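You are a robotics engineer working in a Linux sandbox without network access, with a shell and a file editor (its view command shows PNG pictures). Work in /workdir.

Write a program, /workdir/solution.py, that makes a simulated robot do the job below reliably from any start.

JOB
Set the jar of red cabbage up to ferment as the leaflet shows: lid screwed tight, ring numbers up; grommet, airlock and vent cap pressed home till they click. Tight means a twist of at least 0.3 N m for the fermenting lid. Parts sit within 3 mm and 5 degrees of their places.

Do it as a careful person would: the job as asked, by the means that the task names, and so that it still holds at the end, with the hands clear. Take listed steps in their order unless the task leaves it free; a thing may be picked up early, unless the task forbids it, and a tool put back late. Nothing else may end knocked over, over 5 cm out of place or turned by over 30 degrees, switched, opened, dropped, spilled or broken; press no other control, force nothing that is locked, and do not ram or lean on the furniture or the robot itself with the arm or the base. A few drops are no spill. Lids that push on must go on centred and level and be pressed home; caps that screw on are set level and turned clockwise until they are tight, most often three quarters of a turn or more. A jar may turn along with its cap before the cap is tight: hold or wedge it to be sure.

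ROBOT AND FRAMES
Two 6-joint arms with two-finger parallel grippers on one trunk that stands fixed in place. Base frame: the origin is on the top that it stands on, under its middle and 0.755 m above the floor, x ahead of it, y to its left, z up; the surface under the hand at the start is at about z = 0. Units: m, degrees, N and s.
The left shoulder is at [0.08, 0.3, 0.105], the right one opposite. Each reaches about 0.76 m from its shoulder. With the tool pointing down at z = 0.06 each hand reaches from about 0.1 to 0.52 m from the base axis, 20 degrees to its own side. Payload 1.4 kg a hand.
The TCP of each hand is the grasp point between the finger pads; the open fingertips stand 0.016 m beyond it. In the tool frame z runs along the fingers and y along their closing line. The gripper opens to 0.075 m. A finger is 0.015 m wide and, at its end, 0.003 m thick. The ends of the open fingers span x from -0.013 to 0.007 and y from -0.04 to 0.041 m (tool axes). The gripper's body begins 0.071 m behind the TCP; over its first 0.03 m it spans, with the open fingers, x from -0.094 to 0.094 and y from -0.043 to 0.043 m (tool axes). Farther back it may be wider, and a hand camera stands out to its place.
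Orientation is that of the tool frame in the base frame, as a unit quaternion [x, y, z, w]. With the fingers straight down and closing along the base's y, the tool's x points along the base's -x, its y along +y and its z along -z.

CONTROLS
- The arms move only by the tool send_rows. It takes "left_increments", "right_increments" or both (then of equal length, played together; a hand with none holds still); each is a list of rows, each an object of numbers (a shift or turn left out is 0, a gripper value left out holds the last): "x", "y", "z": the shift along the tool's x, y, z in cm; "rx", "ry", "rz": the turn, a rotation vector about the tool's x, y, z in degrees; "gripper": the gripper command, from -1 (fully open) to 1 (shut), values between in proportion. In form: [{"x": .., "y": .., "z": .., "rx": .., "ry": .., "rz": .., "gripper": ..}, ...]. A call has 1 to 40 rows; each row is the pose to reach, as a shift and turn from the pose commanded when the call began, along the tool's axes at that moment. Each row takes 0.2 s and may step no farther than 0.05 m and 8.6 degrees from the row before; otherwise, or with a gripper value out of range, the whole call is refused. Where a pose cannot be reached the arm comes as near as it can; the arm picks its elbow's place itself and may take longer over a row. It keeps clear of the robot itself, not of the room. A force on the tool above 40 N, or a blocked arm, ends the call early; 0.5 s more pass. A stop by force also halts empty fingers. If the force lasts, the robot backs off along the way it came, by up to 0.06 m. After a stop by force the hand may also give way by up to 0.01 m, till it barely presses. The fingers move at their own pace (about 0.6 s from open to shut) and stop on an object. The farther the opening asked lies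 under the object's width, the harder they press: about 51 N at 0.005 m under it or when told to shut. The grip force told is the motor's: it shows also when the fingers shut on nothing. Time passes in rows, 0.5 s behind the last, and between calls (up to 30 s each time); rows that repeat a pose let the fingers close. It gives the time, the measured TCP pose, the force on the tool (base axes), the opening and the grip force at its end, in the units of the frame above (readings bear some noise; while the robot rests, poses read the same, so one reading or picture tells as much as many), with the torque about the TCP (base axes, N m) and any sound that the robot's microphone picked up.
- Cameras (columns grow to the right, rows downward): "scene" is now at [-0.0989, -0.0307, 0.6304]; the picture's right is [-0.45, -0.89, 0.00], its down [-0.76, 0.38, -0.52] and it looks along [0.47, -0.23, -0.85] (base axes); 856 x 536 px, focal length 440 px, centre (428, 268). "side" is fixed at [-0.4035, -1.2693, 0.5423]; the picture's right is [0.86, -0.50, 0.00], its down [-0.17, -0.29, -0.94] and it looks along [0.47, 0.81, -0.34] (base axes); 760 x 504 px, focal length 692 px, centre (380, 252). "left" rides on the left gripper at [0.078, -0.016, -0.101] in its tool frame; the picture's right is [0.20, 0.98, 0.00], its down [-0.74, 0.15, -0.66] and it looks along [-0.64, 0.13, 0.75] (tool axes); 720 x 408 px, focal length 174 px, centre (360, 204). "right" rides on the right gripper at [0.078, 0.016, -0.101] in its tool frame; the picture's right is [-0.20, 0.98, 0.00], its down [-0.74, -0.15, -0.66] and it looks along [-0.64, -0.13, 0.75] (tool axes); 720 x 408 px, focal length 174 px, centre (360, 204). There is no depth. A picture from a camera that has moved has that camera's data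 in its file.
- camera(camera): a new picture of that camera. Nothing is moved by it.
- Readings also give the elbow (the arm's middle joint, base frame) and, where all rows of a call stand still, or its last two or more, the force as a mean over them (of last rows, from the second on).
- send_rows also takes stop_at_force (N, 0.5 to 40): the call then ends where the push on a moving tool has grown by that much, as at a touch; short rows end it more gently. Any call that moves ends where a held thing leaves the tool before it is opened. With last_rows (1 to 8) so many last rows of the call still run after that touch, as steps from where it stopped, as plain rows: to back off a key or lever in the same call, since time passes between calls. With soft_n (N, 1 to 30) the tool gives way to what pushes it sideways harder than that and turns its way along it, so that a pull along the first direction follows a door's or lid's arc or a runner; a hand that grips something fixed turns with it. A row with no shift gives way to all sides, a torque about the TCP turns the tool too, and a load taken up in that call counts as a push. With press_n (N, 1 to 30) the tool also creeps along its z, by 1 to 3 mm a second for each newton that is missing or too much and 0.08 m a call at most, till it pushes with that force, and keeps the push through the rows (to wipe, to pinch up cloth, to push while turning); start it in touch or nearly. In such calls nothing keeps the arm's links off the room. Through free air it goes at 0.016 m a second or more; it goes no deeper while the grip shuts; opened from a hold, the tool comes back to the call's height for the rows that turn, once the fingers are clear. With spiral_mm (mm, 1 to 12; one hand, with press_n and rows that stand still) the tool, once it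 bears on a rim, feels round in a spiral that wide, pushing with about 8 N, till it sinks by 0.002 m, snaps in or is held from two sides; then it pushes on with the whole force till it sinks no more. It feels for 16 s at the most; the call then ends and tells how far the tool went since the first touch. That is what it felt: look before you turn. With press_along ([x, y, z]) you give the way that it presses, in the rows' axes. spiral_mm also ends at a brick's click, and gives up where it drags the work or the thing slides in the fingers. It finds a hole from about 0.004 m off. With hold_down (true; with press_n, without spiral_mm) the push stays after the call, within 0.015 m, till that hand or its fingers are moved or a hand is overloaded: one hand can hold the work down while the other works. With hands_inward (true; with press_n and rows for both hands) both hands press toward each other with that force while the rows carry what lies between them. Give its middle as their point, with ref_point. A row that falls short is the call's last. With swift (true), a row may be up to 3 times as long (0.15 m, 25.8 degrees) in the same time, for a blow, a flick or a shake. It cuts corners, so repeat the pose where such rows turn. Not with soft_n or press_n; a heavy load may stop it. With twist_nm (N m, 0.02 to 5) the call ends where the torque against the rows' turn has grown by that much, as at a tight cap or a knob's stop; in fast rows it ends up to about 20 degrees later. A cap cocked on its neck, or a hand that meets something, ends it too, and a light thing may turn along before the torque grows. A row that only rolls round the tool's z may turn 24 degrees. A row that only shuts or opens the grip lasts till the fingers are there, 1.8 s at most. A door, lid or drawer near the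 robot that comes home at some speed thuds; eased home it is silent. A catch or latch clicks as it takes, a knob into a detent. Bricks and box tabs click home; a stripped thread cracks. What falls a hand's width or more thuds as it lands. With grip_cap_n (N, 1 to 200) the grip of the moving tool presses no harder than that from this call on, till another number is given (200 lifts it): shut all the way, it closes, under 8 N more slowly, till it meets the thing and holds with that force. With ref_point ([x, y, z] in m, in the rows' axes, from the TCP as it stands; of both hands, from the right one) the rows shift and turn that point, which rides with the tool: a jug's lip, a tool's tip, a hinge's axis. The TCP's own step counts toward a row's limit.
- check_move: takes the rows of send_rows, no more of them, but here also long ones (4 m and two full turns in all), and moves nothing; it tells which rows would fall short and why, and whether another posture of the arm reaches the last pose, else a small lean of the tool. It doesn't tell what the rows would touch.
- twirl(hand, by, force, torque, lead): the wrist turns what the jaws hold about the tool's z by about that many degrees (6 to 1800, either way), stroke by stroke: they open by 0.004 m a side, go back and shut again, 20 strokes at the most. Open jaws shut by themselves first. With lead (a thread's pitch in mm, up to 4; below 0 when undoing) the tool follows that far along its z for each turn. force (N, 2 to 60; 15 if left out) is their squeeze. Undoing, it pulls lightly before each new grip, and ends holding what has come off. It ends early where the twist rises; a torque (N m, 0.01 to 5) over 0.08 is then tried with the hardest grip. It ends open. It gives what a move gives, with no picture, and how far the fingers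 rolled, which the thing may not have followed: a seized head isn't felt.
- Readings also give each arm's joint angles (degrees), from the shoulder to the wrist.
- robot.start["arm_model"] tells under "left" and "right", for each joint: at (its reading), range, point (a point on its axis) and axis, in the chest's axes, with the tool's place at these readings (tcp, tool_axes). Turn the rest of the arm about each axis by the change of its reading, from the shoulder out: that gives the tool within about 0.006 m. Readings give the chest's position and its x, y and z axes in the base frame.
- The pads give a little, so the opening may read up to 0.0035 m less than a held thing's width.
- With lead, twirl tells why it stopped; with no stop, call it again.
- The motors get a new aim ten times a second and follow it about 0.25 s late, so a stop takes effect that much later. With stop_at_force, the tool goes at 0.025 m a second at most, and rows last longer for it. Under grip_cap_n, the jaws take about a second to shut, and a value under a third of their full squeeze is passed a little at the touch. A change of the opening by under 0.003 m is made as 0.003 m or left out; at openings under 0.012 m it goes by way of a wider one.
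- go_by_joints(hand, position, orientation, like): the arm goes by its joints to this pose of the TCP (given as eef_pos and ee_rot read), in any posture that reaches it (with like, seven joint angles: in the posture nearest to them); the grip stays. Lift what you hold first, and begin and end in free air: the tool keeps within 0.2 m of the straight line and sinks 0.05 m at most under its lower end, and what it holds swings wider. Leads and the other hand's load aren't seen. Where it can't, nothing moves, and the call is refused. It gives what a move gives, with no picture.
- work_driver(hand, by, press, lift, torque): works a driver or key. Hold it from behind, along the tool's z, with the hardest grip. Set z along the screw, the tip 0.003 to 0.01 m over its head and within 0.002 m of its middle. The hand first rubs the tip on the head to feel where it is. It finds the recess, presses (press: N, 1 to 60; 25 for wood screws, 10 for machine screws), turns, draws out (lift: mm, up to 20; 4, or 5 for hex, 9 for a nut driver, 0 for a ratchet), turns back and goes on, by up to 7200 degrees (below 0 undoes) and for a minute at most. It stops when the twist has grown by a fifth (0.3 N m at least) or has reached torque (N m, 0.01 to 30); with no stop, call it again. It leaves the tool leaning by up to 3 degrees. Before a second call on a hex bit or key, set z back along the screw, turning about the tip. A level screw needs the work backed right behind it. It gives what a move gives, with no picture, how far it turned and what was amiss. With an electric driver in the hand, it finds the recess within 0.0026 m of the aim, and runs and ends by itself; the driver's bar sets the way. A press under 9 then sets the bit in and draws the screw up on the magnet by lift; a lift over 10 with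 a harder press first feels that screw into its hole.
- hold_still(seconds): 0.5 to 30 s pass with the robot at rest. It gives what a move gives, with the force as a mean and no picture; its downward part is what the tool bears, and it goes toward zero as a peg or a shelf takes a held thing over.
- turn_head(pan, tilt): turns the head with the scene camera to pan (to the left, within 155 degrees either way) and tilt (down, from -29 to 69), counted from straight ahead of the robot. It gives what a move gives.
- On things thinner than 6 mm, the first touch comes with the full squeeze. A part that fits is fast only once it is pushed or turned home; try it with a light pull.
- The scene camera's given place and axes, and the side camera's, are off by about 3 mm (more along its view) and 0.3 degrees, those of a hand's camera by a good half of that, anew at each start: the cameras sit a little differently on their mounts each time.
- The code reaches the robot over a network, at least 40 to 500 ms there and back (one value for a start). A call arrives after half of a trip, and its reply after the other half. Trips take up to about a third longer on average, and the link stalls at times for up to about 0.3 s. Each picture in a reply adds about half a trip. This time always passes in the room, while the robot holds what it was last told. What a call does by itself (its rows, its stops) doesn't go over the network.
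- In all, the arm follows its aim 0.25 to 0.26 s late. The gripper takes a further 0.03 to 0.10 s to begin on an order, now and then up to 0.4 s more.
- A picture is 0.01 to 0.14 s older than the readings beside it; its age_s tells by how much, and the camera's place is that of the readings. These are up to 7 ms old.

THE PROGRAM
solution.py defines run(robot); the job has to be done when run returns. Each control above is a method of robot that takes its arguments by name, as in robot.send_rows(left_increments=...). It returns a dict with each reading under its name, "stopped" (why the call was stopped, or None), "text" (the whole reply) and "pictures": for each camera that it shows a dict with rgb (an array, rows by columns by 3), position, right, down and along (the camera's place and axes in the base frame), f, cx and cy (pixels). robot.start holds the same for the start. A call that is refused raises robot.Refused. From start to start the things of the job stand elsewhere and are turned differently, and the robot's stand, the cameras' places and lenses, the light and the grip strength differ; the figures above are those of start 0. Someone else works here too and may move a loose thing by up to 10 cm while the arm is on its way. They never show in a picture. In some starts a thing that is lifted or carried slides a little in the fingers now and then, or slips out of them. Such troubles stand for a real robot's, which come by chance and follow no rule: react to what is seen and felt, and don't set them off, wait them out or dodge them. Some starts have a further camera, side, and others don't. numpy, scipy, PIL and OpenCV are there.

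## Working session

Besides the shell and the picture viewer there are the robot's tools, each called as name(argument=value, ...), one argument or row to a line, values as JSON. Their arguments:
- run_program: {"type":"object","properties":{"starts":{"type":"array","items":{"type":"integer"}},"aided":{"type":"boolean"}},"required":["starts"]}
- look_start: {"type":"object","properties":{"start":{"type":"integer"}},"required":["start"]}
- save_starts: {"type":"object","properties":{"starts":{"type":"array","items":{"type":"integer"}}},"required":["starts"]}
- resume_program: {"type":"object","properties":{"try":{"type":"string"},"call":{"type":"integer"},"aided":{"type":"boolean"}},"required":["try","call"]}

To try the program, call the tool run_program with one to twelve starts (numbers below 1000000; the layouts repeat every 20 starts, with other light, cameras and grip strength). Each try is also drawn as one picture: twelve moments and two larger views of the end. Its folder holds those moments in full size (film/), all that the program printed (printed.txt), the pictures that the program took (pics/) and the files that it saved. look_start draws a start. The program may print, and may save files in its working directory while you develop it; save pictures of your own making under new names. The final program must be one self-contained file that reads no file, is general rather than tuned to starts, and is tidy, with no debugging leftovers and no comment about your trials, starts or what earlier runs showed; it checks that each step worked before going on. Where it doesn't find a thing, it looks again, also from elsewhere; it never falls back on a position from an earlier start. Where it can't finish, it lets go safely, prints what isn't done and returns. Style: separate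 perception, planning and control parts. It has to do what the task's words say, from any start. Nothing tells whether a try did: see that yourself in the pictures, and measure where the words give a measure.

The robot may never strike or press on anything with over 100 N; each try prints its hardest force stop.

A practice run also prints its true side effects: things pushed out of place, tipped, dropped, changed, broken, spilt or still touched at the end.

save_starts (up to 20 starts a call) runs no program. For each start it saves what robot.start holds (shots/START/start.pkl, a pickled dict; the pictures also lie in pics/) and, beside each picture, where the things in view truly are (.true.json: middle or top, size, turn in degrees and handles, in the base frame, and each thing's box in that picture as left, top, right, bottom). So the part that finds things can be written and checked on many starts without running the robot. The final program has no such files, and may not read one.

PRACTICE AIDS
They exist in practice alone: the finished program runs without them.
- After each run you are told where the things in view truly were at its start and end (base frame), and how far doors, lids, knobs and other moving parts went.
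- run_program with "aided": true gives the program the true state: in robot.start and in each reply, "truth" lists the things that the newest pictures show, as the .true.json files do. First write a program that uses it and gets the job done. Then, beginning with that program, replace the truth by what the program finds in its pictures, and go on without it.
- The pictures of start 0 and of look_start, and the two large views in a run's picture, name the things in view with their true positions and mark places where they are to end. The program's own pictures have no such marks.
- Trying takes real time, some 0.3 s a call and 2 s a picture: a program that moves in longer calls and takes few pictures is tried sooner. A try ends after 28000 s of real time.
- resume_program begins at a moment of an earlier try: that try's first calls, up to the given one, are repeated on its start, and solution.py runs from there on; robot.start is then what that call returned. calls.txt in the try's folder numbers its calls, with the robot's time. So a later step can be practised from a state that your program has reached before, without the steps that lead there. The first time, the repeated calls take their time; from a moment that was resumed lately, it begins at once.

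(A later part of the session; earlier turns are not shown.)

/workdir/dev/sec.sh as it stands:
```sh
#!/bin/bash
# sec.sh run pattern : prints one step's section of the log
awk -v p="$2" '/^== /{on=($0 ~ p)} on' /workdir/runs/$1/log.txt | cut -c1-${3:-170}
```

```bash
cd /workdir && cp -r src /tmp/src_bak2
for r in 017_start1 017_start11 017_start17 017_start2 017_start3 017_start9; do echo $r; grep -A2 'inspect' runs/$r/log.txt | cut -c1-150 | grep -v '^--' | head -6; done; dev/sec.sh 017_start3 lid | grep -v '^       ' | cut -c1-150 | head -70
```

```text
017_start1
  inspect c58 pics [24, 25] plate q0.61 (m0.48 s0.69 sh1.9) at [  2.5   1.1 112.6] tilt 0.3 | true [  1.   2. 113.] tilt 0
       jar q0.63 (m0.47 s0.73 sh1.9) at [  1.5  -1.  134.4] tilt 0.4
  ended [  0.95   1.84 -41.71] seat -42.5 tilt 0.5
  inspect c100 pics [38, 39] weight q0.70 (m0.54 s0.80 sh1.8) at [  2.6   3.2 111.3] tilt 0.6 | true [  1.   3. 111.] tilt 0
       plate q0.28 (m0.18 s0.34 sh1.0) at [  5.2   2.8 114.1] tilt 2.9 | true [  1.   2. 113.] tilt 0
  ended [-2.29  2.59  2.84] seat 3.2 tilt 2.5
017_start11
  inspect c56 pics [24, 25] plate q0.59 (m0.46 s0.67 sh1.9) at [  1.5  -0.6 114.9] tilt 0.4 | true [  0.  -1. 113.] tilt 0
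       jar q0.63 (m0.43 s0.77 sh1.9) at [  1.2  -0.2 136.7] tilt 0.4
  ended [  0.11  -0.41 -41.71] seat -42.5 tilt 0.3
  inspect c97 pics [38, 39] weight q0.73 (m0.53 s0.85 sh1.9) at [  1.8   1.7 111.8] tilt 0.4 | true [  0.   0. 111.] tilt 0
       plate q0.28 (m0.16 s0.36 sh1.2) at [  4.4   4.4 112.7] tilt 0.6 | true [  0.  -1. 113.] tilt 0
  ended [-3.71  0.06  4.54] seat 3.2 tilt 0.5
017_start17
  inspect c56 pics [24, 25] plate q0.54 (m0.38 s0.65 sh1.9) at [  3.1  -0.6 114.1] tilt 0.3 | true [  0.   1. 113.] tilt 0
       jar q0.64 (m0.50 s0.73 sh2.0) at [  2.9  -1.8 135.9] tilt 0.3
  ended [  0.32   1.18 -41.72] seat -42.5 tilt 0.2
  inspect c97 pics [38, 39] weight q0.75 (m0.57 s0.87 sh1.6) at [  1.    0.7 111. ] tilt 0.6 | true [  0.   0. 111.] tilt 0
       plate q0.27 (m0.09 s0.39 sh1.1) at [  3.3   0.9 114.8] tilt 4.2 | true [  1.   0. 113.] tilt 0
  ended [-2.25  2.74  1.84] seat 3.2 tilt 3.7
017_start2
  inspect c55 pics [24, 25] plate q0.55 (m0.40 s0.64 sh1.9) at [  1.8  -0.6 115.7] tilt 2.3 | true [  0.   0. 113.] tilt 0
       jar q0.66 (m0.57 s0.72 sh2.0) at [  1.7  -0.7 135.9] tilt 0.2
  ended [ -0.36   0.67 -40.09] seat -42.5 tilt 2.1
  inspect c96 pics [38, 39] weight q0.67 (m0.49 s0.78 sh1.9) at [  4.4   5.2 110.9] tilt 0.1 | true [  2.   3. 111.] tilt 0
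       plate q0.39 (m0.17 s0.53 sh1.2) at [  4.4   5.2 111.4] tilt 1.1 | true [  2.   2. 113.] tilt 0
  ended [-0.22  0.08  5.01] seat 3.2 tilt 1.0
017_start3
  inspect c65 pics [27, 28] plate q0.63 (m0.48 s0.73 sh1.9) at [  2.3  -0.9 114. ] tilt 0.3 | true [  0.   0. 113.] tilt 0
       jar q0.64 (m0.54 s0.71 sh1.9) at [  2.2  -1.1 135.8] tilt 0.1
  ended [  0.08   0.28 -41.7 ] seat -42.5 tilt 0.2
  inspect c175 pics [55, 56] weight q0.77 (m0.60 s0.89 sh1.7) at [  3.7  -1.1 111.3] tilt 0.7 | true [  1.  -1. 111.] tilt 0
       plate q0.29 (m0.08 s0.43 sh1.2) at [  2.9   1.1 114.8] tilt 5.0 | true [  2.  -1. 113.] tilt 0
  ended [-1.74 -1.03  1.97] seat 3.2 tilt 4.2
017_start9
  inspect c57 pics [24, 25] plate q0.61 (m0.47 s0.70 sh1.9) at [  1.5  -0.1 114.1] tilt 0.6 | true [  0.  -1. 113.] tilt 0
       jar q0.64 (m0.49 s0.75 sh1.9) at [  1.6   0.4 136.4] tilt 0.3
  ended [ -0.25  -0.6  -42.13] seat -42.5 tilt 0.4
  inspect c97 pics [38, 39] weight q0.77 (m0.69 s0.82 sh1.5) at [  1.   -1.6 111. ] tilt 0.8 | true [ -2.  -2. 111.] tilt 0
       plate q0.19 (m0.04 s0.29 sh1.2) at [  0.4   1.1 116.9] tilt 6.0 | true [ -1.  -2. 113.] tilt 0
  ended [ 2.18 -3.26 -0.11] seat 3.2 tilt 5.2
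== fermenting lid t=231 call 175 cpu 15
grasp right lean 25 cost 3.1
  look c178 pics [57, 13, 14] lid q0.90 (m0.90 s0.89 sh3.0) at [-100.3  257.    36.2] tilt 0.4 | true [-101.  257.   37.] tilt 0
  look c181 pics [58, 57] lid q0.91 (m0.92 s0.90 sh2.0) at [-99.4 257.1  36.1] tilt 0.3 | true [-101.  257.   37.] tilt 0
  at grasp [ 1.06 -0.11  1.77 -0.11  0.57  0.08]
  look c183 pics [59, 57, 58] lid q0.87 (m0.88 s0.86 sh2.9) at [-99.1 257.3  36. ] tilt 0.5 | true [-101.  257.   37.] tilt 0
  at grasp [ 1.02  1.33  1.57 -0.09  0.63 -0.1 ]
  closed 45.1 force 47.1
  lifted c190 pics [60] lid q0.77 (m0.84 s0.79 sh0.9) at [-97.5 257.2  91.7] tilt 0.7 | true [-99. 257.  93.] tilt 0 moved [-0.32 -0.45  0.03  0.38  0
  watcher left
  measure c195 pics [61, 62] lid q0.68 (m0.57 s0.74 sh1.7) at [  0.1  -1.6 174.2] tilt 0.9 | true [ -1.  -2. 174.] tilt 0 moved [-0.42  0.13 -0.16  0.
  offset [-0.39 -1.74 14.33] entry 2.2 tilt 0.9
  poised [-0.45  0.05  0.   -0.48  0.14  0.12 -0.  ]
  measure c198 pics [63, 64] lid q0.69 (m0.61 s0.74 sh1.7) at [ -0.8  -0.1 167.5] tilt 0.3 | true [ -2.   0. 167.] tilt 0 moved [ 0.24  0.04 -0.11  0.
  offset [-1.38  0.33  7.8 ] entry 2.2 tilt 0.2
  poised [ 0.24 -0.16 -0.   -0.21  0.03  0.22  0.  ]
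  lowered [-0.11  0.46 -1.23] [-1.5, -1.3, -0.8]
  measure c204 pics [65, 66] lid q0.71 (m0.61 s0.78 sh1.7) at [  2.    0.3 158.6] tilt 1.4 | true [  1.   0. 159.] tilt 1 moved [ 0.19 -0.1  -0.02  0.
  offset [ 1.19  0.06 -1.1 ] entry 2.2 tilt 1.4
  down [ 0.27  0.11 -7.57] [4.0, 1.5, 7.2]
  pushed 3 [ 0.53 -0.23 -8.23] [-2.5, -1.1, -0.7] open 45.1
  pushed 5 [ 0.25 -0.24 -8.73] [-0.5, -0.2, 4.7] open 45.1
  measure c209 pics [67, 68] lid q0.71 (m0.64 s0.75 sh1.7) at [ -0.    0.2 151.4] tilt 0.5 | true [ -1.   0. 152.] tilt 0 moved [ 0.22 -0.02 -0.04  0.
  offset [-0.5   0.34 -8.33] entry 2.2 tilt 0.5
  turned 20 lag 0.4 twist 0.09 [-0.59  1.22 -8.14] [2.3, -0.2, 4.2] [-0.18, 0.16, 0.09]
  turned 39 lag 0.9 twist 0.15 [-0.79  0.95 -8.4 ] [2.7, 0.2, 6.9] [0.28, 0.07, 0.15]
  turned 58 lag 0.4 twist 0.14 [-0.67  0.79 -8.53] [2.4, 1.2, 6.7] [-0.02, -0.03, 0.14]
  turned 78 lag 0.8 twist 0.14 [-0.96  1.06 -8.85] [0.5, -2.0, 0.0] [0.1, 0.02, 0.13]
  turned 97 lag 0.3 twist 0.13 [-1.53  1.14 -9.38] [-1.7, -4.0, 0.4] [0.16, -0.05, 0.11]
  turned 117 lag 0.2 twist 0.16 [-1.36  1.39 -9.87] [-1.7, -4.6, -1.2] [0.25, -0.24, 0.14]
  turned 136 lag 0.4 twist 0.13 [ -1.32   1.54 -10.13] [-2.9, -3.8, -0.6] [0.11, -0.29, 0.11]
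  turned 150 lag -0.0 twist 0.12 [ -0.38   1.16 -10.07] [-4.3, -5.1, -1.0] [0.31, -0.25, 0.1]
  measure c225 pics [69, 70] lid q0.72 (m0.69 s0.75 sh1.7) at [ -0.6   0.5 149.9] tilt 0.3 | true [  0.   0. 150.] tilt 0 moved [ 0.33 -0.58  0.13 -0.
  offset [-1.06  0.69 -9.82] entry 2.2 tilt 0.4
  turned 169 lag 0.4 twist 0.09 [ -1.09   0.55 -10.1 ] [3.2, 1.2, 5.7] [-0.24, 0.23, 0.08]
  turned 189 lag 1.2 twist 0.11 [ -1.41   0.91 -10.3 ] [1.4, 1.6, 5.4] [0.06, -0.25, 0.11]
  turned 208 lag 0.8 twist 0.11 [ -1.65   0.68 -10.54] [3.0, 1.6, 5.9] [-0.03, -0.05, 0.1]
  turned 228 lag 0.6 twist 0.13 [ -1.88   0.85 -10.52] [2.3, 1.5, 4.8] [-0.2, 0.14, 0.13]
  turned 247 lag 1.4 twist 0.18 [ -2.16   0.91 -11.17] [-1.1, -2.2, 1.5] [0.06, -0.14, 0.17]
  turned 267 lag 1.1 twist 0.13 [ -2.23   1.08 -11.61] [-1.2, -2.2, 1.9] [-0.11, -0.01, 0.12]
  turned 286 lag 0.8 twist 0.13 [ -2.57   1.62 -11.8 ] [-2.9, -3.5, -0.2] [0.14, -0.2, 0.1]
  turned 306 lag 0.2 twist 0.14 [ -2.98   1.61 -12.11] [-3.0, -5.4, 0.5] [0.28, -0.27, 0.1]
  turned 325 lag -0.1 twist 0.14 [ -1.81   0.69 -12.53] [-3.7, -5.0, -0.7] [0.2, -0.33, 0.11]
  measure c240 pics [71, 72] lid q0.72 (m0.68 s0.75 sh1.7) at [ -0.7   0.7 147.9] tilt 0.4 | true [  0.   0. 148.] tilt 0 moved [-1.02  1.65 -0.22  0.
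  offset [ -1.3    1.07 -11.8 ] entry 2.2 tilt 0.2
  turned 345 lag 0.4 twist 0.16 [ -1.89   2.29 -12.17] [3.7, 3.6, 6.4] [-0.19, 0.17, 0.15]
  turned 364 lag 1.2 twist 0.14 [ -2.     2.26 -12.33] [4.4, 0.5, 7.5] [0.13, 0.04, 0.13]
  turned 384 lag 0.9 twist 0.14 [ -1.54   1.66 -12.56] [3.5, 2.2, 7.0] [-0.21, -0.03, 0.14]
  turned 403 lag 1.1 twist 0.12 [ -1.68   1.22 -12.73] [1.2, 0.6, 3.5] [-0.13, -0.19, 0.12]
  turned 423 lag 1.0 twist 0.14 [ -2.31   1.83 -13.11] [-0.7, -1.8, -0.1] [0.02, -0.03, 0.13]
  turned 442 lag 1.1 twist 0.12 [ -1.97   1.64 -13.39] [-1.7, -1.9, 0.6] [-0.13, -0.11, 0.11]
  turned 462 lag 0.5 twist 0.16 [ -3.29   2.37 -13.85] [-1.0, -4.7, 0.9] [0.09, 0.16, 0.13]
  turned 481 lag 0.8 twist 0.14 [ -2.97   2.17 -14.27] [-1.6, -3.6, 0.5] [-0.04, -0.02, 0.12]
  turned 501 lag 0.0 twist 0.10 [ -2.21   1.65 -14.52] [-0.8, -1.9, 0.2] [0.21, -0.22, 0.09]
  measure c257 pics [73, 74] lid q0.74 (m0.70 s0.77 sh1.7) at [ -0.7   0.8 146. ] tilt 0.3 | true [  0.   0. 146.] tilt 0 moved [-1.03 -1.24  0.35 -1.
  offset [ -1.25   0.99 -13.65] entry 2.2 tilt 0.2
  turned 520 lag 1.0 twist 0.28 [ -1.1    1.3  -13.96] [4.9, 1.4, 7.0] [-0.06, 0.29, 0.26]
  turned 527 lag 1.3 twist 0.34 [ -0.96   0.48 -13.94] [5.4, 1.7, 6.3] [-0.25, 0.33, 0.32]
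  turned 533 lag 1.7 twist 0.54 [ -1.31   0.41 -13.95] [3.1, 0.4, 5.1] [-0.3, 0.53, 0.53]
  turned 540 lag 2.5 twist 0.55 [ -1.09   0.44 -14.07] [4.3, 1.1, 5.9] [-0.15, 0.37, 0.53]
  turned 546 lag 3.3 twist 0.85 [ -1.12   0.39 -14.24] [6.1, 1.1, 7.3] [-0.33, 0.56, 0.83]
  watcher left
  inspect c268 pics [75, 76] lid q0.74 (m0.67 s0.78 sh2.0) at [ -0.   -0.5 145.8] tilt 0.3 | true [  0.   0. 146.] tilt 0
  ended [ -0.36  -0.31 -13.9 ] seat -13.6 tilt 0.5
```

```bash
cd /workdir && ls -la . src dev && wc -l src/*.py dev/*.py && cat dev/build.sh && cat src/p0_geometry.py src/p1_things.py src/p1_z_parts.py
```

```text
.:
total 160
drwxr-xr-x 10 agent agent   4096 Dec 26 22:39 .
drwxr-xr-x 22 root  root    4096 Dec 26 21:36 ..
drwxr-xr-x  2 agent agent   4096 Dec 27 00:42 __pycache__
drwxr-xr-x  2 agent agent   4096 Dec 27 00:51 dev
-rw-r--r--  1 agent agent    871 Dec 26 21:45 kin0.py
-rw-r--r--  1 agent agent   1748 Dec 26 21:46 kin1.py
drwxr-xr-x  2 agent agent   4096 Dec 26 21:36 pics
drwxr-xr-x 41 agent agent   4096 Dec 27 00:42 runs
drwxr-xr-x 22 agent agent   4096 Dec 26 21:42 shots
-rw-r--r--  1 agent agent 109683 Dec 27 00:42 solution.py
drwxr-xr-x  2 agent agent   4096 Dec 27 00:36 src
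drwxr-xr-x  3 agent agent   4096 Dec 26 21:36 start0
drwxr-xr-x  2 agent agent   4096 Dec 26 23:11 v

dev:
total 740
drwxr-xr-x  2 agent agent   4096 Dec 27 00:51 .
drwxr-xr-x 10 agent agent   4096 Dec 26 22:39 ..
-rw-r--r--  1 agent agent   4329 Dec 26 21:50 base0.py
-rwxr-xr-x  1 agent agent    183 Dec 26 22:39 build.sh
-rw-r--r--  1 agent agent 546651 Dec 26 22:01 cal1.pkl
-rw-r--r--  1 agent agent   5670 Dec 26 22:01 cal1.py
-rw-r--r--  1 agent agent   2431 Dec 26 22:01 cal2.py
-rw-r--r--  1 agent agent   2286 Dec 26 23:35 calcol.py
-rw-r--r--  1 agent agent   1724 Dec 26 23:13 calfin.py
-rw-r--r--  1 agent agent   3185 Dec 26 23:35 calsec.py
-rw-r--r--  1 agent agent   1142 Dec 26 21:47 e1.py
-rw-r--r--  1 agent agent   1555 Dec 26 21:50 e2.py
-rw-r--r--  1 agent agent   1335 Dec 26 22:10 e3.py
-rw-r--r--  1 agent agent    938 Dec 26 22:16 e4.py
-rw-r--r--  1 agent agent   2113 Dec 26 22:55 e5.py
-rw-r--r--  1 agent agent   1139 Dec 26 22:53 e6.py
-rw-r--r--  1 agent agent   1685 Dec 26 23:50 e7.py
-rw-r--r--  1 agent agent    395 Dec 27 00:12 e8.py
-rw-r--r--  1 agent agent    539 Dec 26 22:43 e_common.py
-rw-r--r--  1 agent agent   6341 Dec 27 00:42 hooks.py
-rw-r--r--  1 agent agent   2742 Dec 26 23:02 lib.py
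-rw-r--r--  1 agent agent    619 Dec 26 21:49 mont.py
-rw-r--r--  1 agent agent   9477 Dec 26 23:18 poses.pkl
-rwxr-xr-x  1 agent agent    156 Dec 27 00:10 sec.sh
-rw-r--r--  1 agent agent    616 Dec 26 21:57 t1.py
-rw-r--r--  1 agent agent   1435 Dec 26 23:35 t10.py
-rw-r--r--  1 agent agent    865 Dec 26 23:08 t11.py
-rw-r--r--  1 agent agent    417 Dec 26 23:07 t12.py
-rw-r--r--  1 agent agent   1551 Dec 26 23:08 t13.py
-rw-r--r--  1 agent agent    666 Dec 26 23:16 t14.py
-rw-r--r--  1 agent agent   1053 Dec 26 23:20 t15.py
-rw-r--r--  1 agent agent    614 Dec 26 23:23 t16.py
-rw-r--r--  1 agent agent    575 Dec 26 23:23 t17.py
-rw-r--r--  1 agent agent   1697 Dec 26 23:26 t18.py
-rw-r--r--  1 agent agent   2429 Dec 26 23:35 t19.py
-rw-r--r--  1 agent agent    516 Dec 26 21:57 t2.py
-rw-r--r--  1 agent agent   1909 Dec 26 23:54 t20.py
-rw-r--r--  1 agent agent   1870 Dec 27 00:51 t21.py
-rw-r--r--  1 agent agent   1866 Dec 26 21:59 t3.py
-rw-r--r--  1 agent agent   1078 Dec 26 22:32 t4.py
-rw-r--r--  1 agent agent   1079 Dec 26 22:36 t5.py
-rw-r--r--  1 agent agent   1528 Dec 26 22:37 t6.py
-rw-r--r--  1 agent agent    896 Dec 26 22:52 t7.py
-rw-r--r--  1 agent agent   1265 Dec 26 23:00 t8.py
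-rw-r--r--  1 agent agent   1804 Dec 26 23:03 t9.py
-rw-r--r--  1 agent agent   4590 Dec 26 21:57 vis0.py

src:
total 128
drwxr-xr-x  2 agent agent  4096 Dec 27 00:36 .
drwxr-xr-x 10 agent agent  4096 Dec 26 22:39 ..
-rw-r--r--  1 agent agent  4948 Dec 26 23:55 p0_geometry.py
-rw-r--r--  1 agent agent  7818 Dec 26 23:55 p1_things.py
-rw-r--r--  1 agent agent  5322 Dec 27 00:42 p1_z_parts.py
-rw-r--r--  1 agent agent 11499 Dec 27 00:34 p2_robot.py
-rw-r--r--  1 agent agent 12896 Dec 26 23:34 p3_views.py
-rw-r--r--  1 agent agent 13295 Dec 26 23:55 p4_parts.py
-rw-r--r--  1 agent agent 15203 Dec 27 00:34 p5_plan.py
-rw-r--r--  1 agent agent  9163 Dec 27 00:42 p6_control.py
-rw-r--r--  1 agent agent 23198 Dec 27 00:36 p7_job.py
   151 src/p0_geometry.py
   145 src/p1_things.py
    92 src/p1_z_parts.py
   239 src/p2_robot.py
   266 src/p3_views.py
   259 src/p4_parts.py
   295 src/p5_plan.py
   194 src/p6_control.py
   483 src/p7_job.py
    81 dev/base0.py
    87 dev/cal1.py
    33 dev/cal2.py
    41 dev/calcol.py
    24 dev/calfin.py
    49 dev/calsec.py
    25 dev/e1.py
    33 dev/e2.py
    25 dev/e3.py
    14 dev/e4.py
    31 dev/e5.py
    17 dev/e6.py
    23 dev/e7.py
    10 dev/e8.py
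     9 dev/e_common.py
    92 dev/hooks.py
    46 dev/lib.py
    12 dev/mont.py
    12 dev/t1.py
    21 dev/t10.py
    19 dev/t11.py
     9 dev/t12.py
    26 dev/t13.py
     9 dev/t14.py
    13 dev/t15.py
     9 dev/t16.py
    13 dev/t17.py
    23 dev/t18.py
    27 dev/t19.py
    10 dev/t2.py
    29 dev/t20.py
    25 dev/t21.py
    29 dev/t3.py
    14 dev/t4.py
    15 dev/t5.py
    19 dev/t6.py
    14 dev/t7.py
    18 dev/t8.py
    32 dev/t9.py
    81 dev/vis0.py
  3243 total
#!/bin/bash
# build.sh [extra files]: concatenates src + extras into solution.py
cd /workdir; cat src/p*.py "$@" > solution.py; python3 -m py_compile solution.py && wc -l solution.py
"""Sets a jar of red cabbage up to ferment, in the order of its leaflet.

The file has five parts: geometry, models (of the things and the robot), perception, planning
and control. The job itself is put together from them at the end.

Lengths are in metres and angles in radians, except in tables marked mm. The world frame has its
origin on the table under the middle of the board, x across the board and z up.
"""
import copy

import cv2
import numpy as np
from scipy.linalg import block_diag
from scipy.sparse.csgraph import dijkstra
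from scipy.spatial import ConvexHull
from scipy.spatial.transform import Rotation

# ======================================================================================
# Geometry
# ======================================================================================

MM = 1e-3
DEG = np.pi / 180
UP = np.array([0.0, 0.0, 1.0])
X, Y, Z = 0, 1, 2


def norm(v):
    return np.linalg.norm(v, axis=-1)


def unit(v):
    return v / (norm(v)[..., None] + 1e-12)


def dot(a, b):
    return (a * b).sum(-1)


def angle_between(a, b):
    return np.arccos(np.clip(dot(unit(a), unit(b)), -1, 1))


def pose(place=(0, 0, 0), axes=np.eye(3)):
    """4 x 4 pose(s) from a place and a rotation matrix."""
    place, axes = np.asarray(place, float), np.asarray(axes, float)
    out = np.zeros(np.broadcast_shapes(place.shape[:-1], axes.shape[:-2]) + (4, 4))
    out[..., :3, :3], out[..., :3, 3], out[..., 3, 3] = axes, place, 1
    return out


def turn(axis, angle):
    """Pose(s) of a turn about the X, Y or Z axis."""
    i, j = (axis + 1) % 3, (axis + 2) % 3
    out = np.zeros(np.shape(angle) + (4, 4))
    out[..., axis, axis] = out[..., 3, 3] = 1
    out[..., i, i] = out[..., j, j] = np.cos(angle)
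    out[..., j, i] = np.sin(angle)
    out[..., i, j] = -out[..., j, i]
    return out


def inverse(T):
    axes = np.swapaxes(T[..., :3, :3], -1, -2)
    return pose(-(axes @ T[..., :3, 3:])[..., 0], axes)


def apply(T, points):
    """Points (n x 3) carried by one pose or by each of many."""
    return np.asarray(points, float) @ np.swapaxes(T[..., :3, :3], -1, -2) + T[..., None, :3, 3]


def spin(vector):
    """Rotation matrix of a rotation vector."""
    return cv2.Rodrigues(np.asarray(vector, float))[0]


def spin_vector(axes):
    return Rotation.from_matrix(axes).as_rotvec()


def nudged(T, step):
    """A pose shifted by step[:3] and turned about its own origin by step[3:], in world axes."""
    return pose(T[:3, 3] + step[:3], spin(step[3:]) @ T[:3, :3])


def difference(A, B):
    """The step that nudges pose B to pose A."""
    return np.r_[A[:3, 3] - B[:3, 3], spin_vector(A[:3, :3] @ B[:3, :3].T)]


def along_axis(place, axis):
    """A pose whose z is the given axis and whose y is level."""
    axis = unit(np.asarray(axis, float))
    side = np.cross(UP, axis)
    side = unit(side) if norm(side) > 1e-6 else np.array([0.0, 1.0, 0.0])
    return pose(place, np.c_[np.cross(side, axis), side, axis])


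def grid(*values):
    """Every combination of the values, as one flat array for each."""
    return [a.ravel() for a in np.meshgrid(*values, indexing="ij")]


def spread_of(place, tilt):
    """The covariance of a pose from the spread of its place and of its tilt."""
    return np.diag(np.r_[np.broadcast_to(place, 3), np.broadcast_to(tilt, 3)] ** 2)


def robust_weight(residual, scale):
    return 1 / (1 + (residual / scale) ** 2) ** 2


class Block:
    """A convex body, kept as its corners and the planes that bound it."""

    def __init__(self, corners, planes=None):
        self.corners = np.asarray(corners, float)
        if planes is None:
            planes = np.unique(np.round(ConvexHull(self.corners).equations, 6), axis=0)
        self.planes = planes

    @classmethod
    def box(cls, xs, ys, zs):
        """From its spans in mm."""
        return cls(np.transpose(grid(xs, ys, zs)) * MM)

    @classmethod
    def drum(cls, x, y, radius, zs):
        """An upright cylinder, in mm."""
        around, z = grid(np.arange(10) * np.pi / 5, zs)
        return cls(np.c_[x + radius * np.cos(around), y + radius * np.sin(around), z] * MM)

    def moved(self, T):
        return Block(apply(T, self.corners), self.planes @ inverse(T))

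    def grown(self, margin):
        return Block(self.corners, self.planes - (0, 0, 0, margin))

    def distance(self, points):
        """How far points lie outside; near the corners it errs on the short side."""
        return (points @ self.planes[:, :3].T + self.planes[:, 3]).max(-1)

    def hides(self, eye, points):
        """Which points lie behind the body as seen from the eye."""
        height = self.planes[:, :3] @ eye + self.planes[:, 3]
        rate = (points - eye) @ self.planes[:, :3].T
        crossing = -height / np.where(np.abs(rate) < 1e-12, 1e-12, rate)
        enter = np.where(rate < 0, crossing, 0).max(-1)
        leave = np.where(rate < 0, 1, crossing).min(-1)
        return enter < leave


# ======================================================================================
# Models: the board and what is fixed to it
# ======================================================================================

BOARD_HALF = np.array([120, 310]) * MM
BOARD_TOP = 12 * MM
BOARD_COLOUR = np.array([110.0, 122.0, 106.0])
JAR_RIM = 136 * MM
WORK_AREA = np.array([290, 620]) * MM
LEAFLET_FACE = np.array([(266.8, -140, 3.3), (266.8, 280.4, 3.3), (418.1, 280.4, 265.6), (418.1, -140, 265.6)]) * MM

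BOARD = Block.box((-120, 120), (-310, 310), (-10, 12))
HOLDER = Block.box((-56, 56), (-56, 56), (0, 38))
CABBAGE = Block.box((-44, 44), (-44, 44), (12, 86))
GLASS = Block.drum(0, 0, 50, (80, 138))
SOCKETS = [Block.drum(50, -120, 17, (0, 32)), Block.drum(-69, -201, 15, (0, 20))]
BACKDROP = [Block.box((258, 700), (-900, 900), (0, 130)), Block.box((300, 700), (-900, 900), (0, 450))]
HEAD_POST = Block.drum(-20, 0, 70, (0, 700))


def board_edges(eye):
    """Lines (from, to, side on which it is darker) that can be seen from the eye whatever the
    stage of the job: the outlines of board, holder and leaflet."""
    lines = []
    for k, sign in zip(*grid((X, Y), (-1, 1))):
        out, run = np.eye(3)[k] * sign, np.eye(3)[1 - k]
        if eye @ out > BOARD_HALF[k]:
            middle, dark = out * (BOARD_HALF[k] - 0.4 * MM) + 11.2 * MM * UP, out - UP
        else:
            middle = out * (BOARD_HALF[k] - 2.4 * MM) + 10 * MM * UP
            dark = unit(np.cross(eye - middle, run))
            dark *= np.sign(dark @ out)
            middle += 2 * MM * dark
        lines.append((middle - run * BOARD_HALF[1 - k], middle + run * BOARD_HALF[1 - k], dark))
        if eye @ out > 70 * MM:
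            middle = (55.6 * out + 36.6 * UP) * MM
            lines.append((middle - run * 52 * MM, middle + run * 52 * MM, out - UP))
    for a, b in zip(LEAFLET_FACE, np.roll(LEAFLET_FACE, -1, 0)):
        lines.append((a, b, unit(a + b - 2 * LEAFLET_FACE.mean(0))))
    return lines


# ======================================================================================
# Models: the parts
# ======================================================================================

class Shape:
    """A solid of revolution, given by its section (radius, height in mm; anticlockwise).
    Its frame lies on its axis at half its height, with z toward the end that is to be on top."""

    def __init__(self, section):
        section = np.array(section, float) * MM
        self.radius, self.height = section.max(0)
        self.section = section - (0, self.height / 2)
        self.reach = norm(self.section).max()
        self.normals = unit(np.roll(self.section, -1, 0) - self.section)[:, ::-1] * (1, -1)
        self.cell = 0.25 * MM
        self.filled = np.zeros((int(self.radius / self.cell) + 3, int(self.height / self.cell) + 5), np.uint8)
        cv2.fillPoly(self.filled, [np.round(section[:, ::-1] / self.cell + (2, 0)).astype(np.int32)], 1)
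        self.outlines = {}
        around, k = grid(np.arange(12) * np.pi / 6, np.flatnonzero(section[:, 0] > 0))
        self.corners = self.revolve(self.section[k], around)

    @staticmethod
    def revolve(in_section, around):
        radius, height = np.moveaxis(np.asarray(in_section), -1, 0)
        return np.stack(np.broadcast_arrays(radius * np.cos(around), radius * np.sin(around), height), -1)

    def contains(self, points):
        i = np.minimum(norm(points[..., :2]) / self.cell + 0.5, self.filled.shape[0] - 1).astype(int)
        j = np.clip((points[..., 2] + self.height / 2) / self.cell + 2.5, 0, self.filled.shape[1] - 1).astype(int)
        return self.filled[i, j] > 0

    def distance(self, points):
        """How far points (in the shape's frame) lie outside the solid."""
        flat = np.stack([norm(points[..., :2]), points[..., 2]], -1)[..., None, :] - self.section
        sides = np.roll(self.section, -1, 0) - self.section
        share = np.clip(dot(flat, sides) / dot(sides, sides), 0, 1)
        return norm(flat - share[..., None] * sides).min(-1) * np.where(self.contains(points), -1, 1)

    def outline(self, T, eye):
        """The edges that show from the eye when the shape has pose T: their points, runs and outward
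        directions in the world, and which of them lie against the background."""
        local = apply(inverse(T), [eye])[0]
        key = (round(np.arctan2(local[2], norm(local[:2])) / (2 * DEG)), round(np.log(norm(local)) / 0.15))
        if key not in self.outlines:
            self.outlines[key] = self.trace(self.revolve(
                np.exp(key[1] * 0.15) * np.array([np.cos(key[0] * 2 * DEG), np.sin(key[0] * 2 * DEG)]), 0))
        points, runs, outs, outer = self.outlines[key]
        T = T @ turn(Z, np.arctan2(local[1], local[0]))
        return apply(T, points), runs @ T[:3, :3].T, outs @ T[:3, :3].T, outer

    def trace(self, eye):
        """Rims and flanks as seen from an eye in the shape's x-z plane."""
        spacing = np.clip(self.reach / 11, 1.2 * MM, 3.5 * MM)
        found = []
        for i, (corner, normal) in enumerate(zip(self.section, self.normals)):
            before, after = self.normals[i - 1], self.section[(i + 1) % len(self.section)]
            if corner[0] > 0 and before[0] * normal[1] - before[1] * normal[0] > 0:
                around = np.linspace(0, 2 * np.pi, max(14, int(2 * np.pi * corner[0] / spacing)), endpoint=False)
                points = self.revolve(corner, around)
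                faces = sum(dot(self.revolve(n, around), eye - points) > 0 for n in (before, normal))
                sharp = (faces == 1) | ((faces == 2) & (before @ normal < 0.5))
                found.append([a[sharp] for a in (points, self.revolve((1, 0), around + np.pi / 2),
                                                 self.revolve(unit(before + normal), around), faces == 1)])
            grazing = (normal @ corner - normal[1] * eye[2]) / (normal[0] * eye[0] + 1e-12)
            if normal[0] > 0.05 and abs(grazing) < 1:
                count = max(1, int(norm(after - corner) / spacing))
                share, around = grid((np.arange(count) + 0.5) / count, np.arccos(grazing) * np.array([-1, 1]))
                found.append([self.revolve(corner + share[:, None] * (after - corner), around),
                              self.revolve(unit(after - corner), around), self.revolve(normal, around), share > 0])
        points, runs, outs, rims = (np.concatenate(column) for column in zip(*found))
        rays = unit(eye - points)[:, None] * np.arange(0, 2 * self.reach, 0.8 * MM)[:, None]
        hidden = self.contains((points + 0.6 * MM * outs)[:, None] + rays).any(1)
        outer = rims & ~self.contains((points + 1.5 * MM * outs)[:, None] - rays).any(1)
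        return [a[~hidden] for a in (points, runs, outs, outer)]


class Solid:
    """A shape at a pose; it serves wherever a Block does."""

    def __init__(self, shape, T):
        self.shape, self.T = shape, T
        self.corners = apply(T, shape.corners)

    def moved(self, T):
        return Solid(self.shape, T @ self.T)

    def distance(self, points):
        local = apply(inverse(self.T), points)
        distance = norm(local) - self.shape.reach
        near = distance < 30 * MM
        distance[near] = self.shape.distance(local[near])
        return distance

    def hides(self, eye, points):
        eye, points = apply(inverse(self.T), [eye])[0], apply(inverse(self.T), points)
        rays, reach = unit(points - eye), self.shape.reach
        near = norm(np.cross(rays, eye)) < reach
        lengths = -dot(rays[near], eye)[:, None] + np.arange(-reach, reach, 1 * MM)
        inside = self.shape.contains(eye + rays[near, None] * lengths[..., None])
        near[near] = (inside & (lengths < norm(points[near] - eye)[:, None])).any(1)
        return near


class Colour:
    """A range of colours: middle and spread of log(red/green), log(blue/green) and log(brightness),
    and how the first two drift with the third."""

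    def __init__(self, middle, spread, drift):
        self.middle = np.float32(middle)
        self.whiten = np.float32(np.array([(1, 0, 0), (0, 1, 0), (-drift[0], -drift[1], 1)]) / spread)

    @staticmethod
    def of(rgb):
        red, green, blue = np.moveaxis(np.maximum(rgb, 0) + 6, -1, 0)
        return np.log(np.stack([red / green, blue / green, (red + green + blue) / 360], -1))

    def misfit(self, colours):
        return np.square((colours - self.middle) @ self.whiten) @ np.ones(3, np.float32)


GROUNDS = (Colour((-0.09, -0.16, -0.3), (0.022, 0.03, 0.35), (-0.06, 0.11)),
           Colour((0.43, -0.35, -0.95), (0.1, 0.11, 0.4), (-0.2, 0.12)))


class Part:
    """What is known of a part beforehand; its weight is in newtons."""

    def __init__(self, name, section, colour, weight=0.1):
        self.name, self.shape, self.colour, self.weight = name, Shape(section), colour, weight


PLATE = Part("press plate", [(0, 0), (35.1, 0), (35.1, 2.6), (6.2, 2.6), (6.2, 42), (0, 42)],
             Colour((-0.41, -0.72, -0.5), (0.065, 0.11, 0.4), (0.08, 0.34)))
WEIGHT = Part("stoneware weight", [(7.1, 0), (33, 0), (33, 12.5), (12.9, 12.5), (12.9, 31), (7.1, 31)],
              Colour((0.115, -0.325, -0.15), (0.03, 0.036, 0.35), (-0.06, 0.14)), 1.1)
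LID = Part("fermenting lid", [(7.2, 16), (41.5, 16), (41.5, 0), (44.9, 0), (44.9, 19), (21.5, 19), (21.5, 37.7),
                              (15.8, 37.7), (15.8, 49), (7.2, 49)],
           Colour((0.04, -0.12, 0.05), (0.027, 0.032, 0.33), (-0.06, 0.11)), 0.35)
RING = Part("day counter ring", [(16.55, 0), (25.9, 0), (25.9, 10), (16.55, 10)],
            Colour((-0.39, 0.35, -0.6), (0.13, 0.11, 0.55), (0.21, -0.12)))
GROMMET = Part("grommet", [(4.6, 0), (6.2, 0), (6.2, 9.5), (11.6, 9.5), (11.6, 17), (4.6, 17)],
               Colour((0.05, -0.085, -1.6), (0.05, 0.055, 0.38), (-0.04, 0.04)))
AIRLOCK = Part("airlock", [(0, 0), (2.3, 0), (3.9, 2.7), (3.9, 14.8), (8.2, 14.8), (8.2, 19.4), (15, 26.2), (15, 77),
                           (14, 77), (14, 30), (0, 30)],
               Colour((-0.04, -0.05, 0.3), (0.03, 0.027, 0.24), (-0.03, 0.06)))
FLOAT = Part("airlock float", [(0, 26.5), (8.7, 26.5), (8.7, 0), (9.9, 0), (9.9, 28), (0, 28)],
             Colour((0.245, -1.25, -0.35), (0.055, 0.25, 0.45), (-0.04, 0.16)))
CAP = Part("vent cap", [(0, 8), (16.5, 8), (16.5, 0), (19.1, 0), (19.1, 11), (0, 11)],
           Colour((1.1, -0.22, -0.55), (0.17, 0.06, 0.42), (-0.11, 0.14)))
PARTS = (PLATE, WEIGHT, LID, RING, GROMMET, AIRLOCK, FLOAT, CAP)
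JAR = Part("jar", [(38.1, 0), (39.6, 0), (39.6, 2.2), (38.1, 2.2)],
           Colour((0.02, -0.09, 0.15), (0.07, 0.05, 0.3), (0, 0.05)))
JAR_WALL = Solid(Shape([(37.5, 0), (54, 0), (54, 30), (41, 38), (40, 52), (37.5, 52)]), pose((0, 0, 111 * MM)))


class Step:
    """How a part is held and where it goes. Lengths are given in mm.

    `width` is the part's where it is gripped, with the fingertips `tips` over its foot, and `crown`
    the opening at which both fingertips bear on its top. `entry` and `seat` are the heights of its
    foot over the foot of its base where the two begin to overlap and where it is home. `bore` is
    the radius on which they fit, below zero if the part goes into its base and not over it, and
    `play` the gap between them.
    """

    def __init__(self, part, base, finish, width, tips, crown, leans, squeeze, entry, seat, bore, play):
        self.part, self.base, self.finish = part, base, finish
        self.leans, self.squeeze = np.array(leans) * DEG, squeeze
        self.width, self.tips, self.crown = np.array([width, tips, crown]) * MM
        self.entry, self.seat, self.bore, self.play = np.array([entry, seat, bore, play]) * MM

    def goal(self, base_pose, height):
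        """The part's pose with its foot at a height over the foot of its base."""
        return base_pose @ pose((0, 0, height + (self.part.shape.height - self.base.shape.height) / 2))

    def offset(self, base_pose, part_pose):
        """Where the part's foot is, in the axes of its base and from the foot of that."""
        foot = apply(inverse(base_pose) @ part_pose, [(0, 0, -self.part.shape.height / 2)])[0]
        return foot + (0, 0, self.base.shape.height / 2)


STEEP, MIDDLING, SLOPING = (15, 8, 22, 0, 30), (18, 12, 25, 6, 32), (30, 24, 36, 18, 44)
LEAFLET = (
    #    part    base     finish   width tips crown leans  squeeze entry seat  bore  play
    Step(PLATE,   JAR,     "set",   12.4, 24,   0,   STEEP,    30, 2.2, -42.5, -35.1, 2.4),
    Step(WEIGHT,  PLATE,   "set",   25.8, 16,   17,  STEEP,    50, 42,  3.2,   7.1,   0.9),
    Step(LID,     JAR,     "screw", 43.0, 22,   20,  STEEP,    50, 2.2, -13.6, 41.5,  1.2),
    Step(RING,    LID,     "set",   51.8, 2,    39,  MIDDLING, 25, 49,  37.7,  16.5,  0.8),
    Step(GROMMET, LID,     "click", 23.2, 10.5, 13,  MIDDLING, 10, 49,  41,    -6.2,  1.0),
    Step(AIRLOCK, GROMMET, "click", 30.0, 42,   26,  (),       50, 17,  2.2,   -3.9,  2.0),
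    Step(FLOAT,   AIRLOCK, "drop",  19.8, 14,   0,   SLOPING,  15, 77,  40,    -9.9,  4.0),
    Step(CAP,     AIRLOCK, "click", 38.2, 2,    13,  SLOPING,  25, 77,  69,    16.5,  1.2),
)
```

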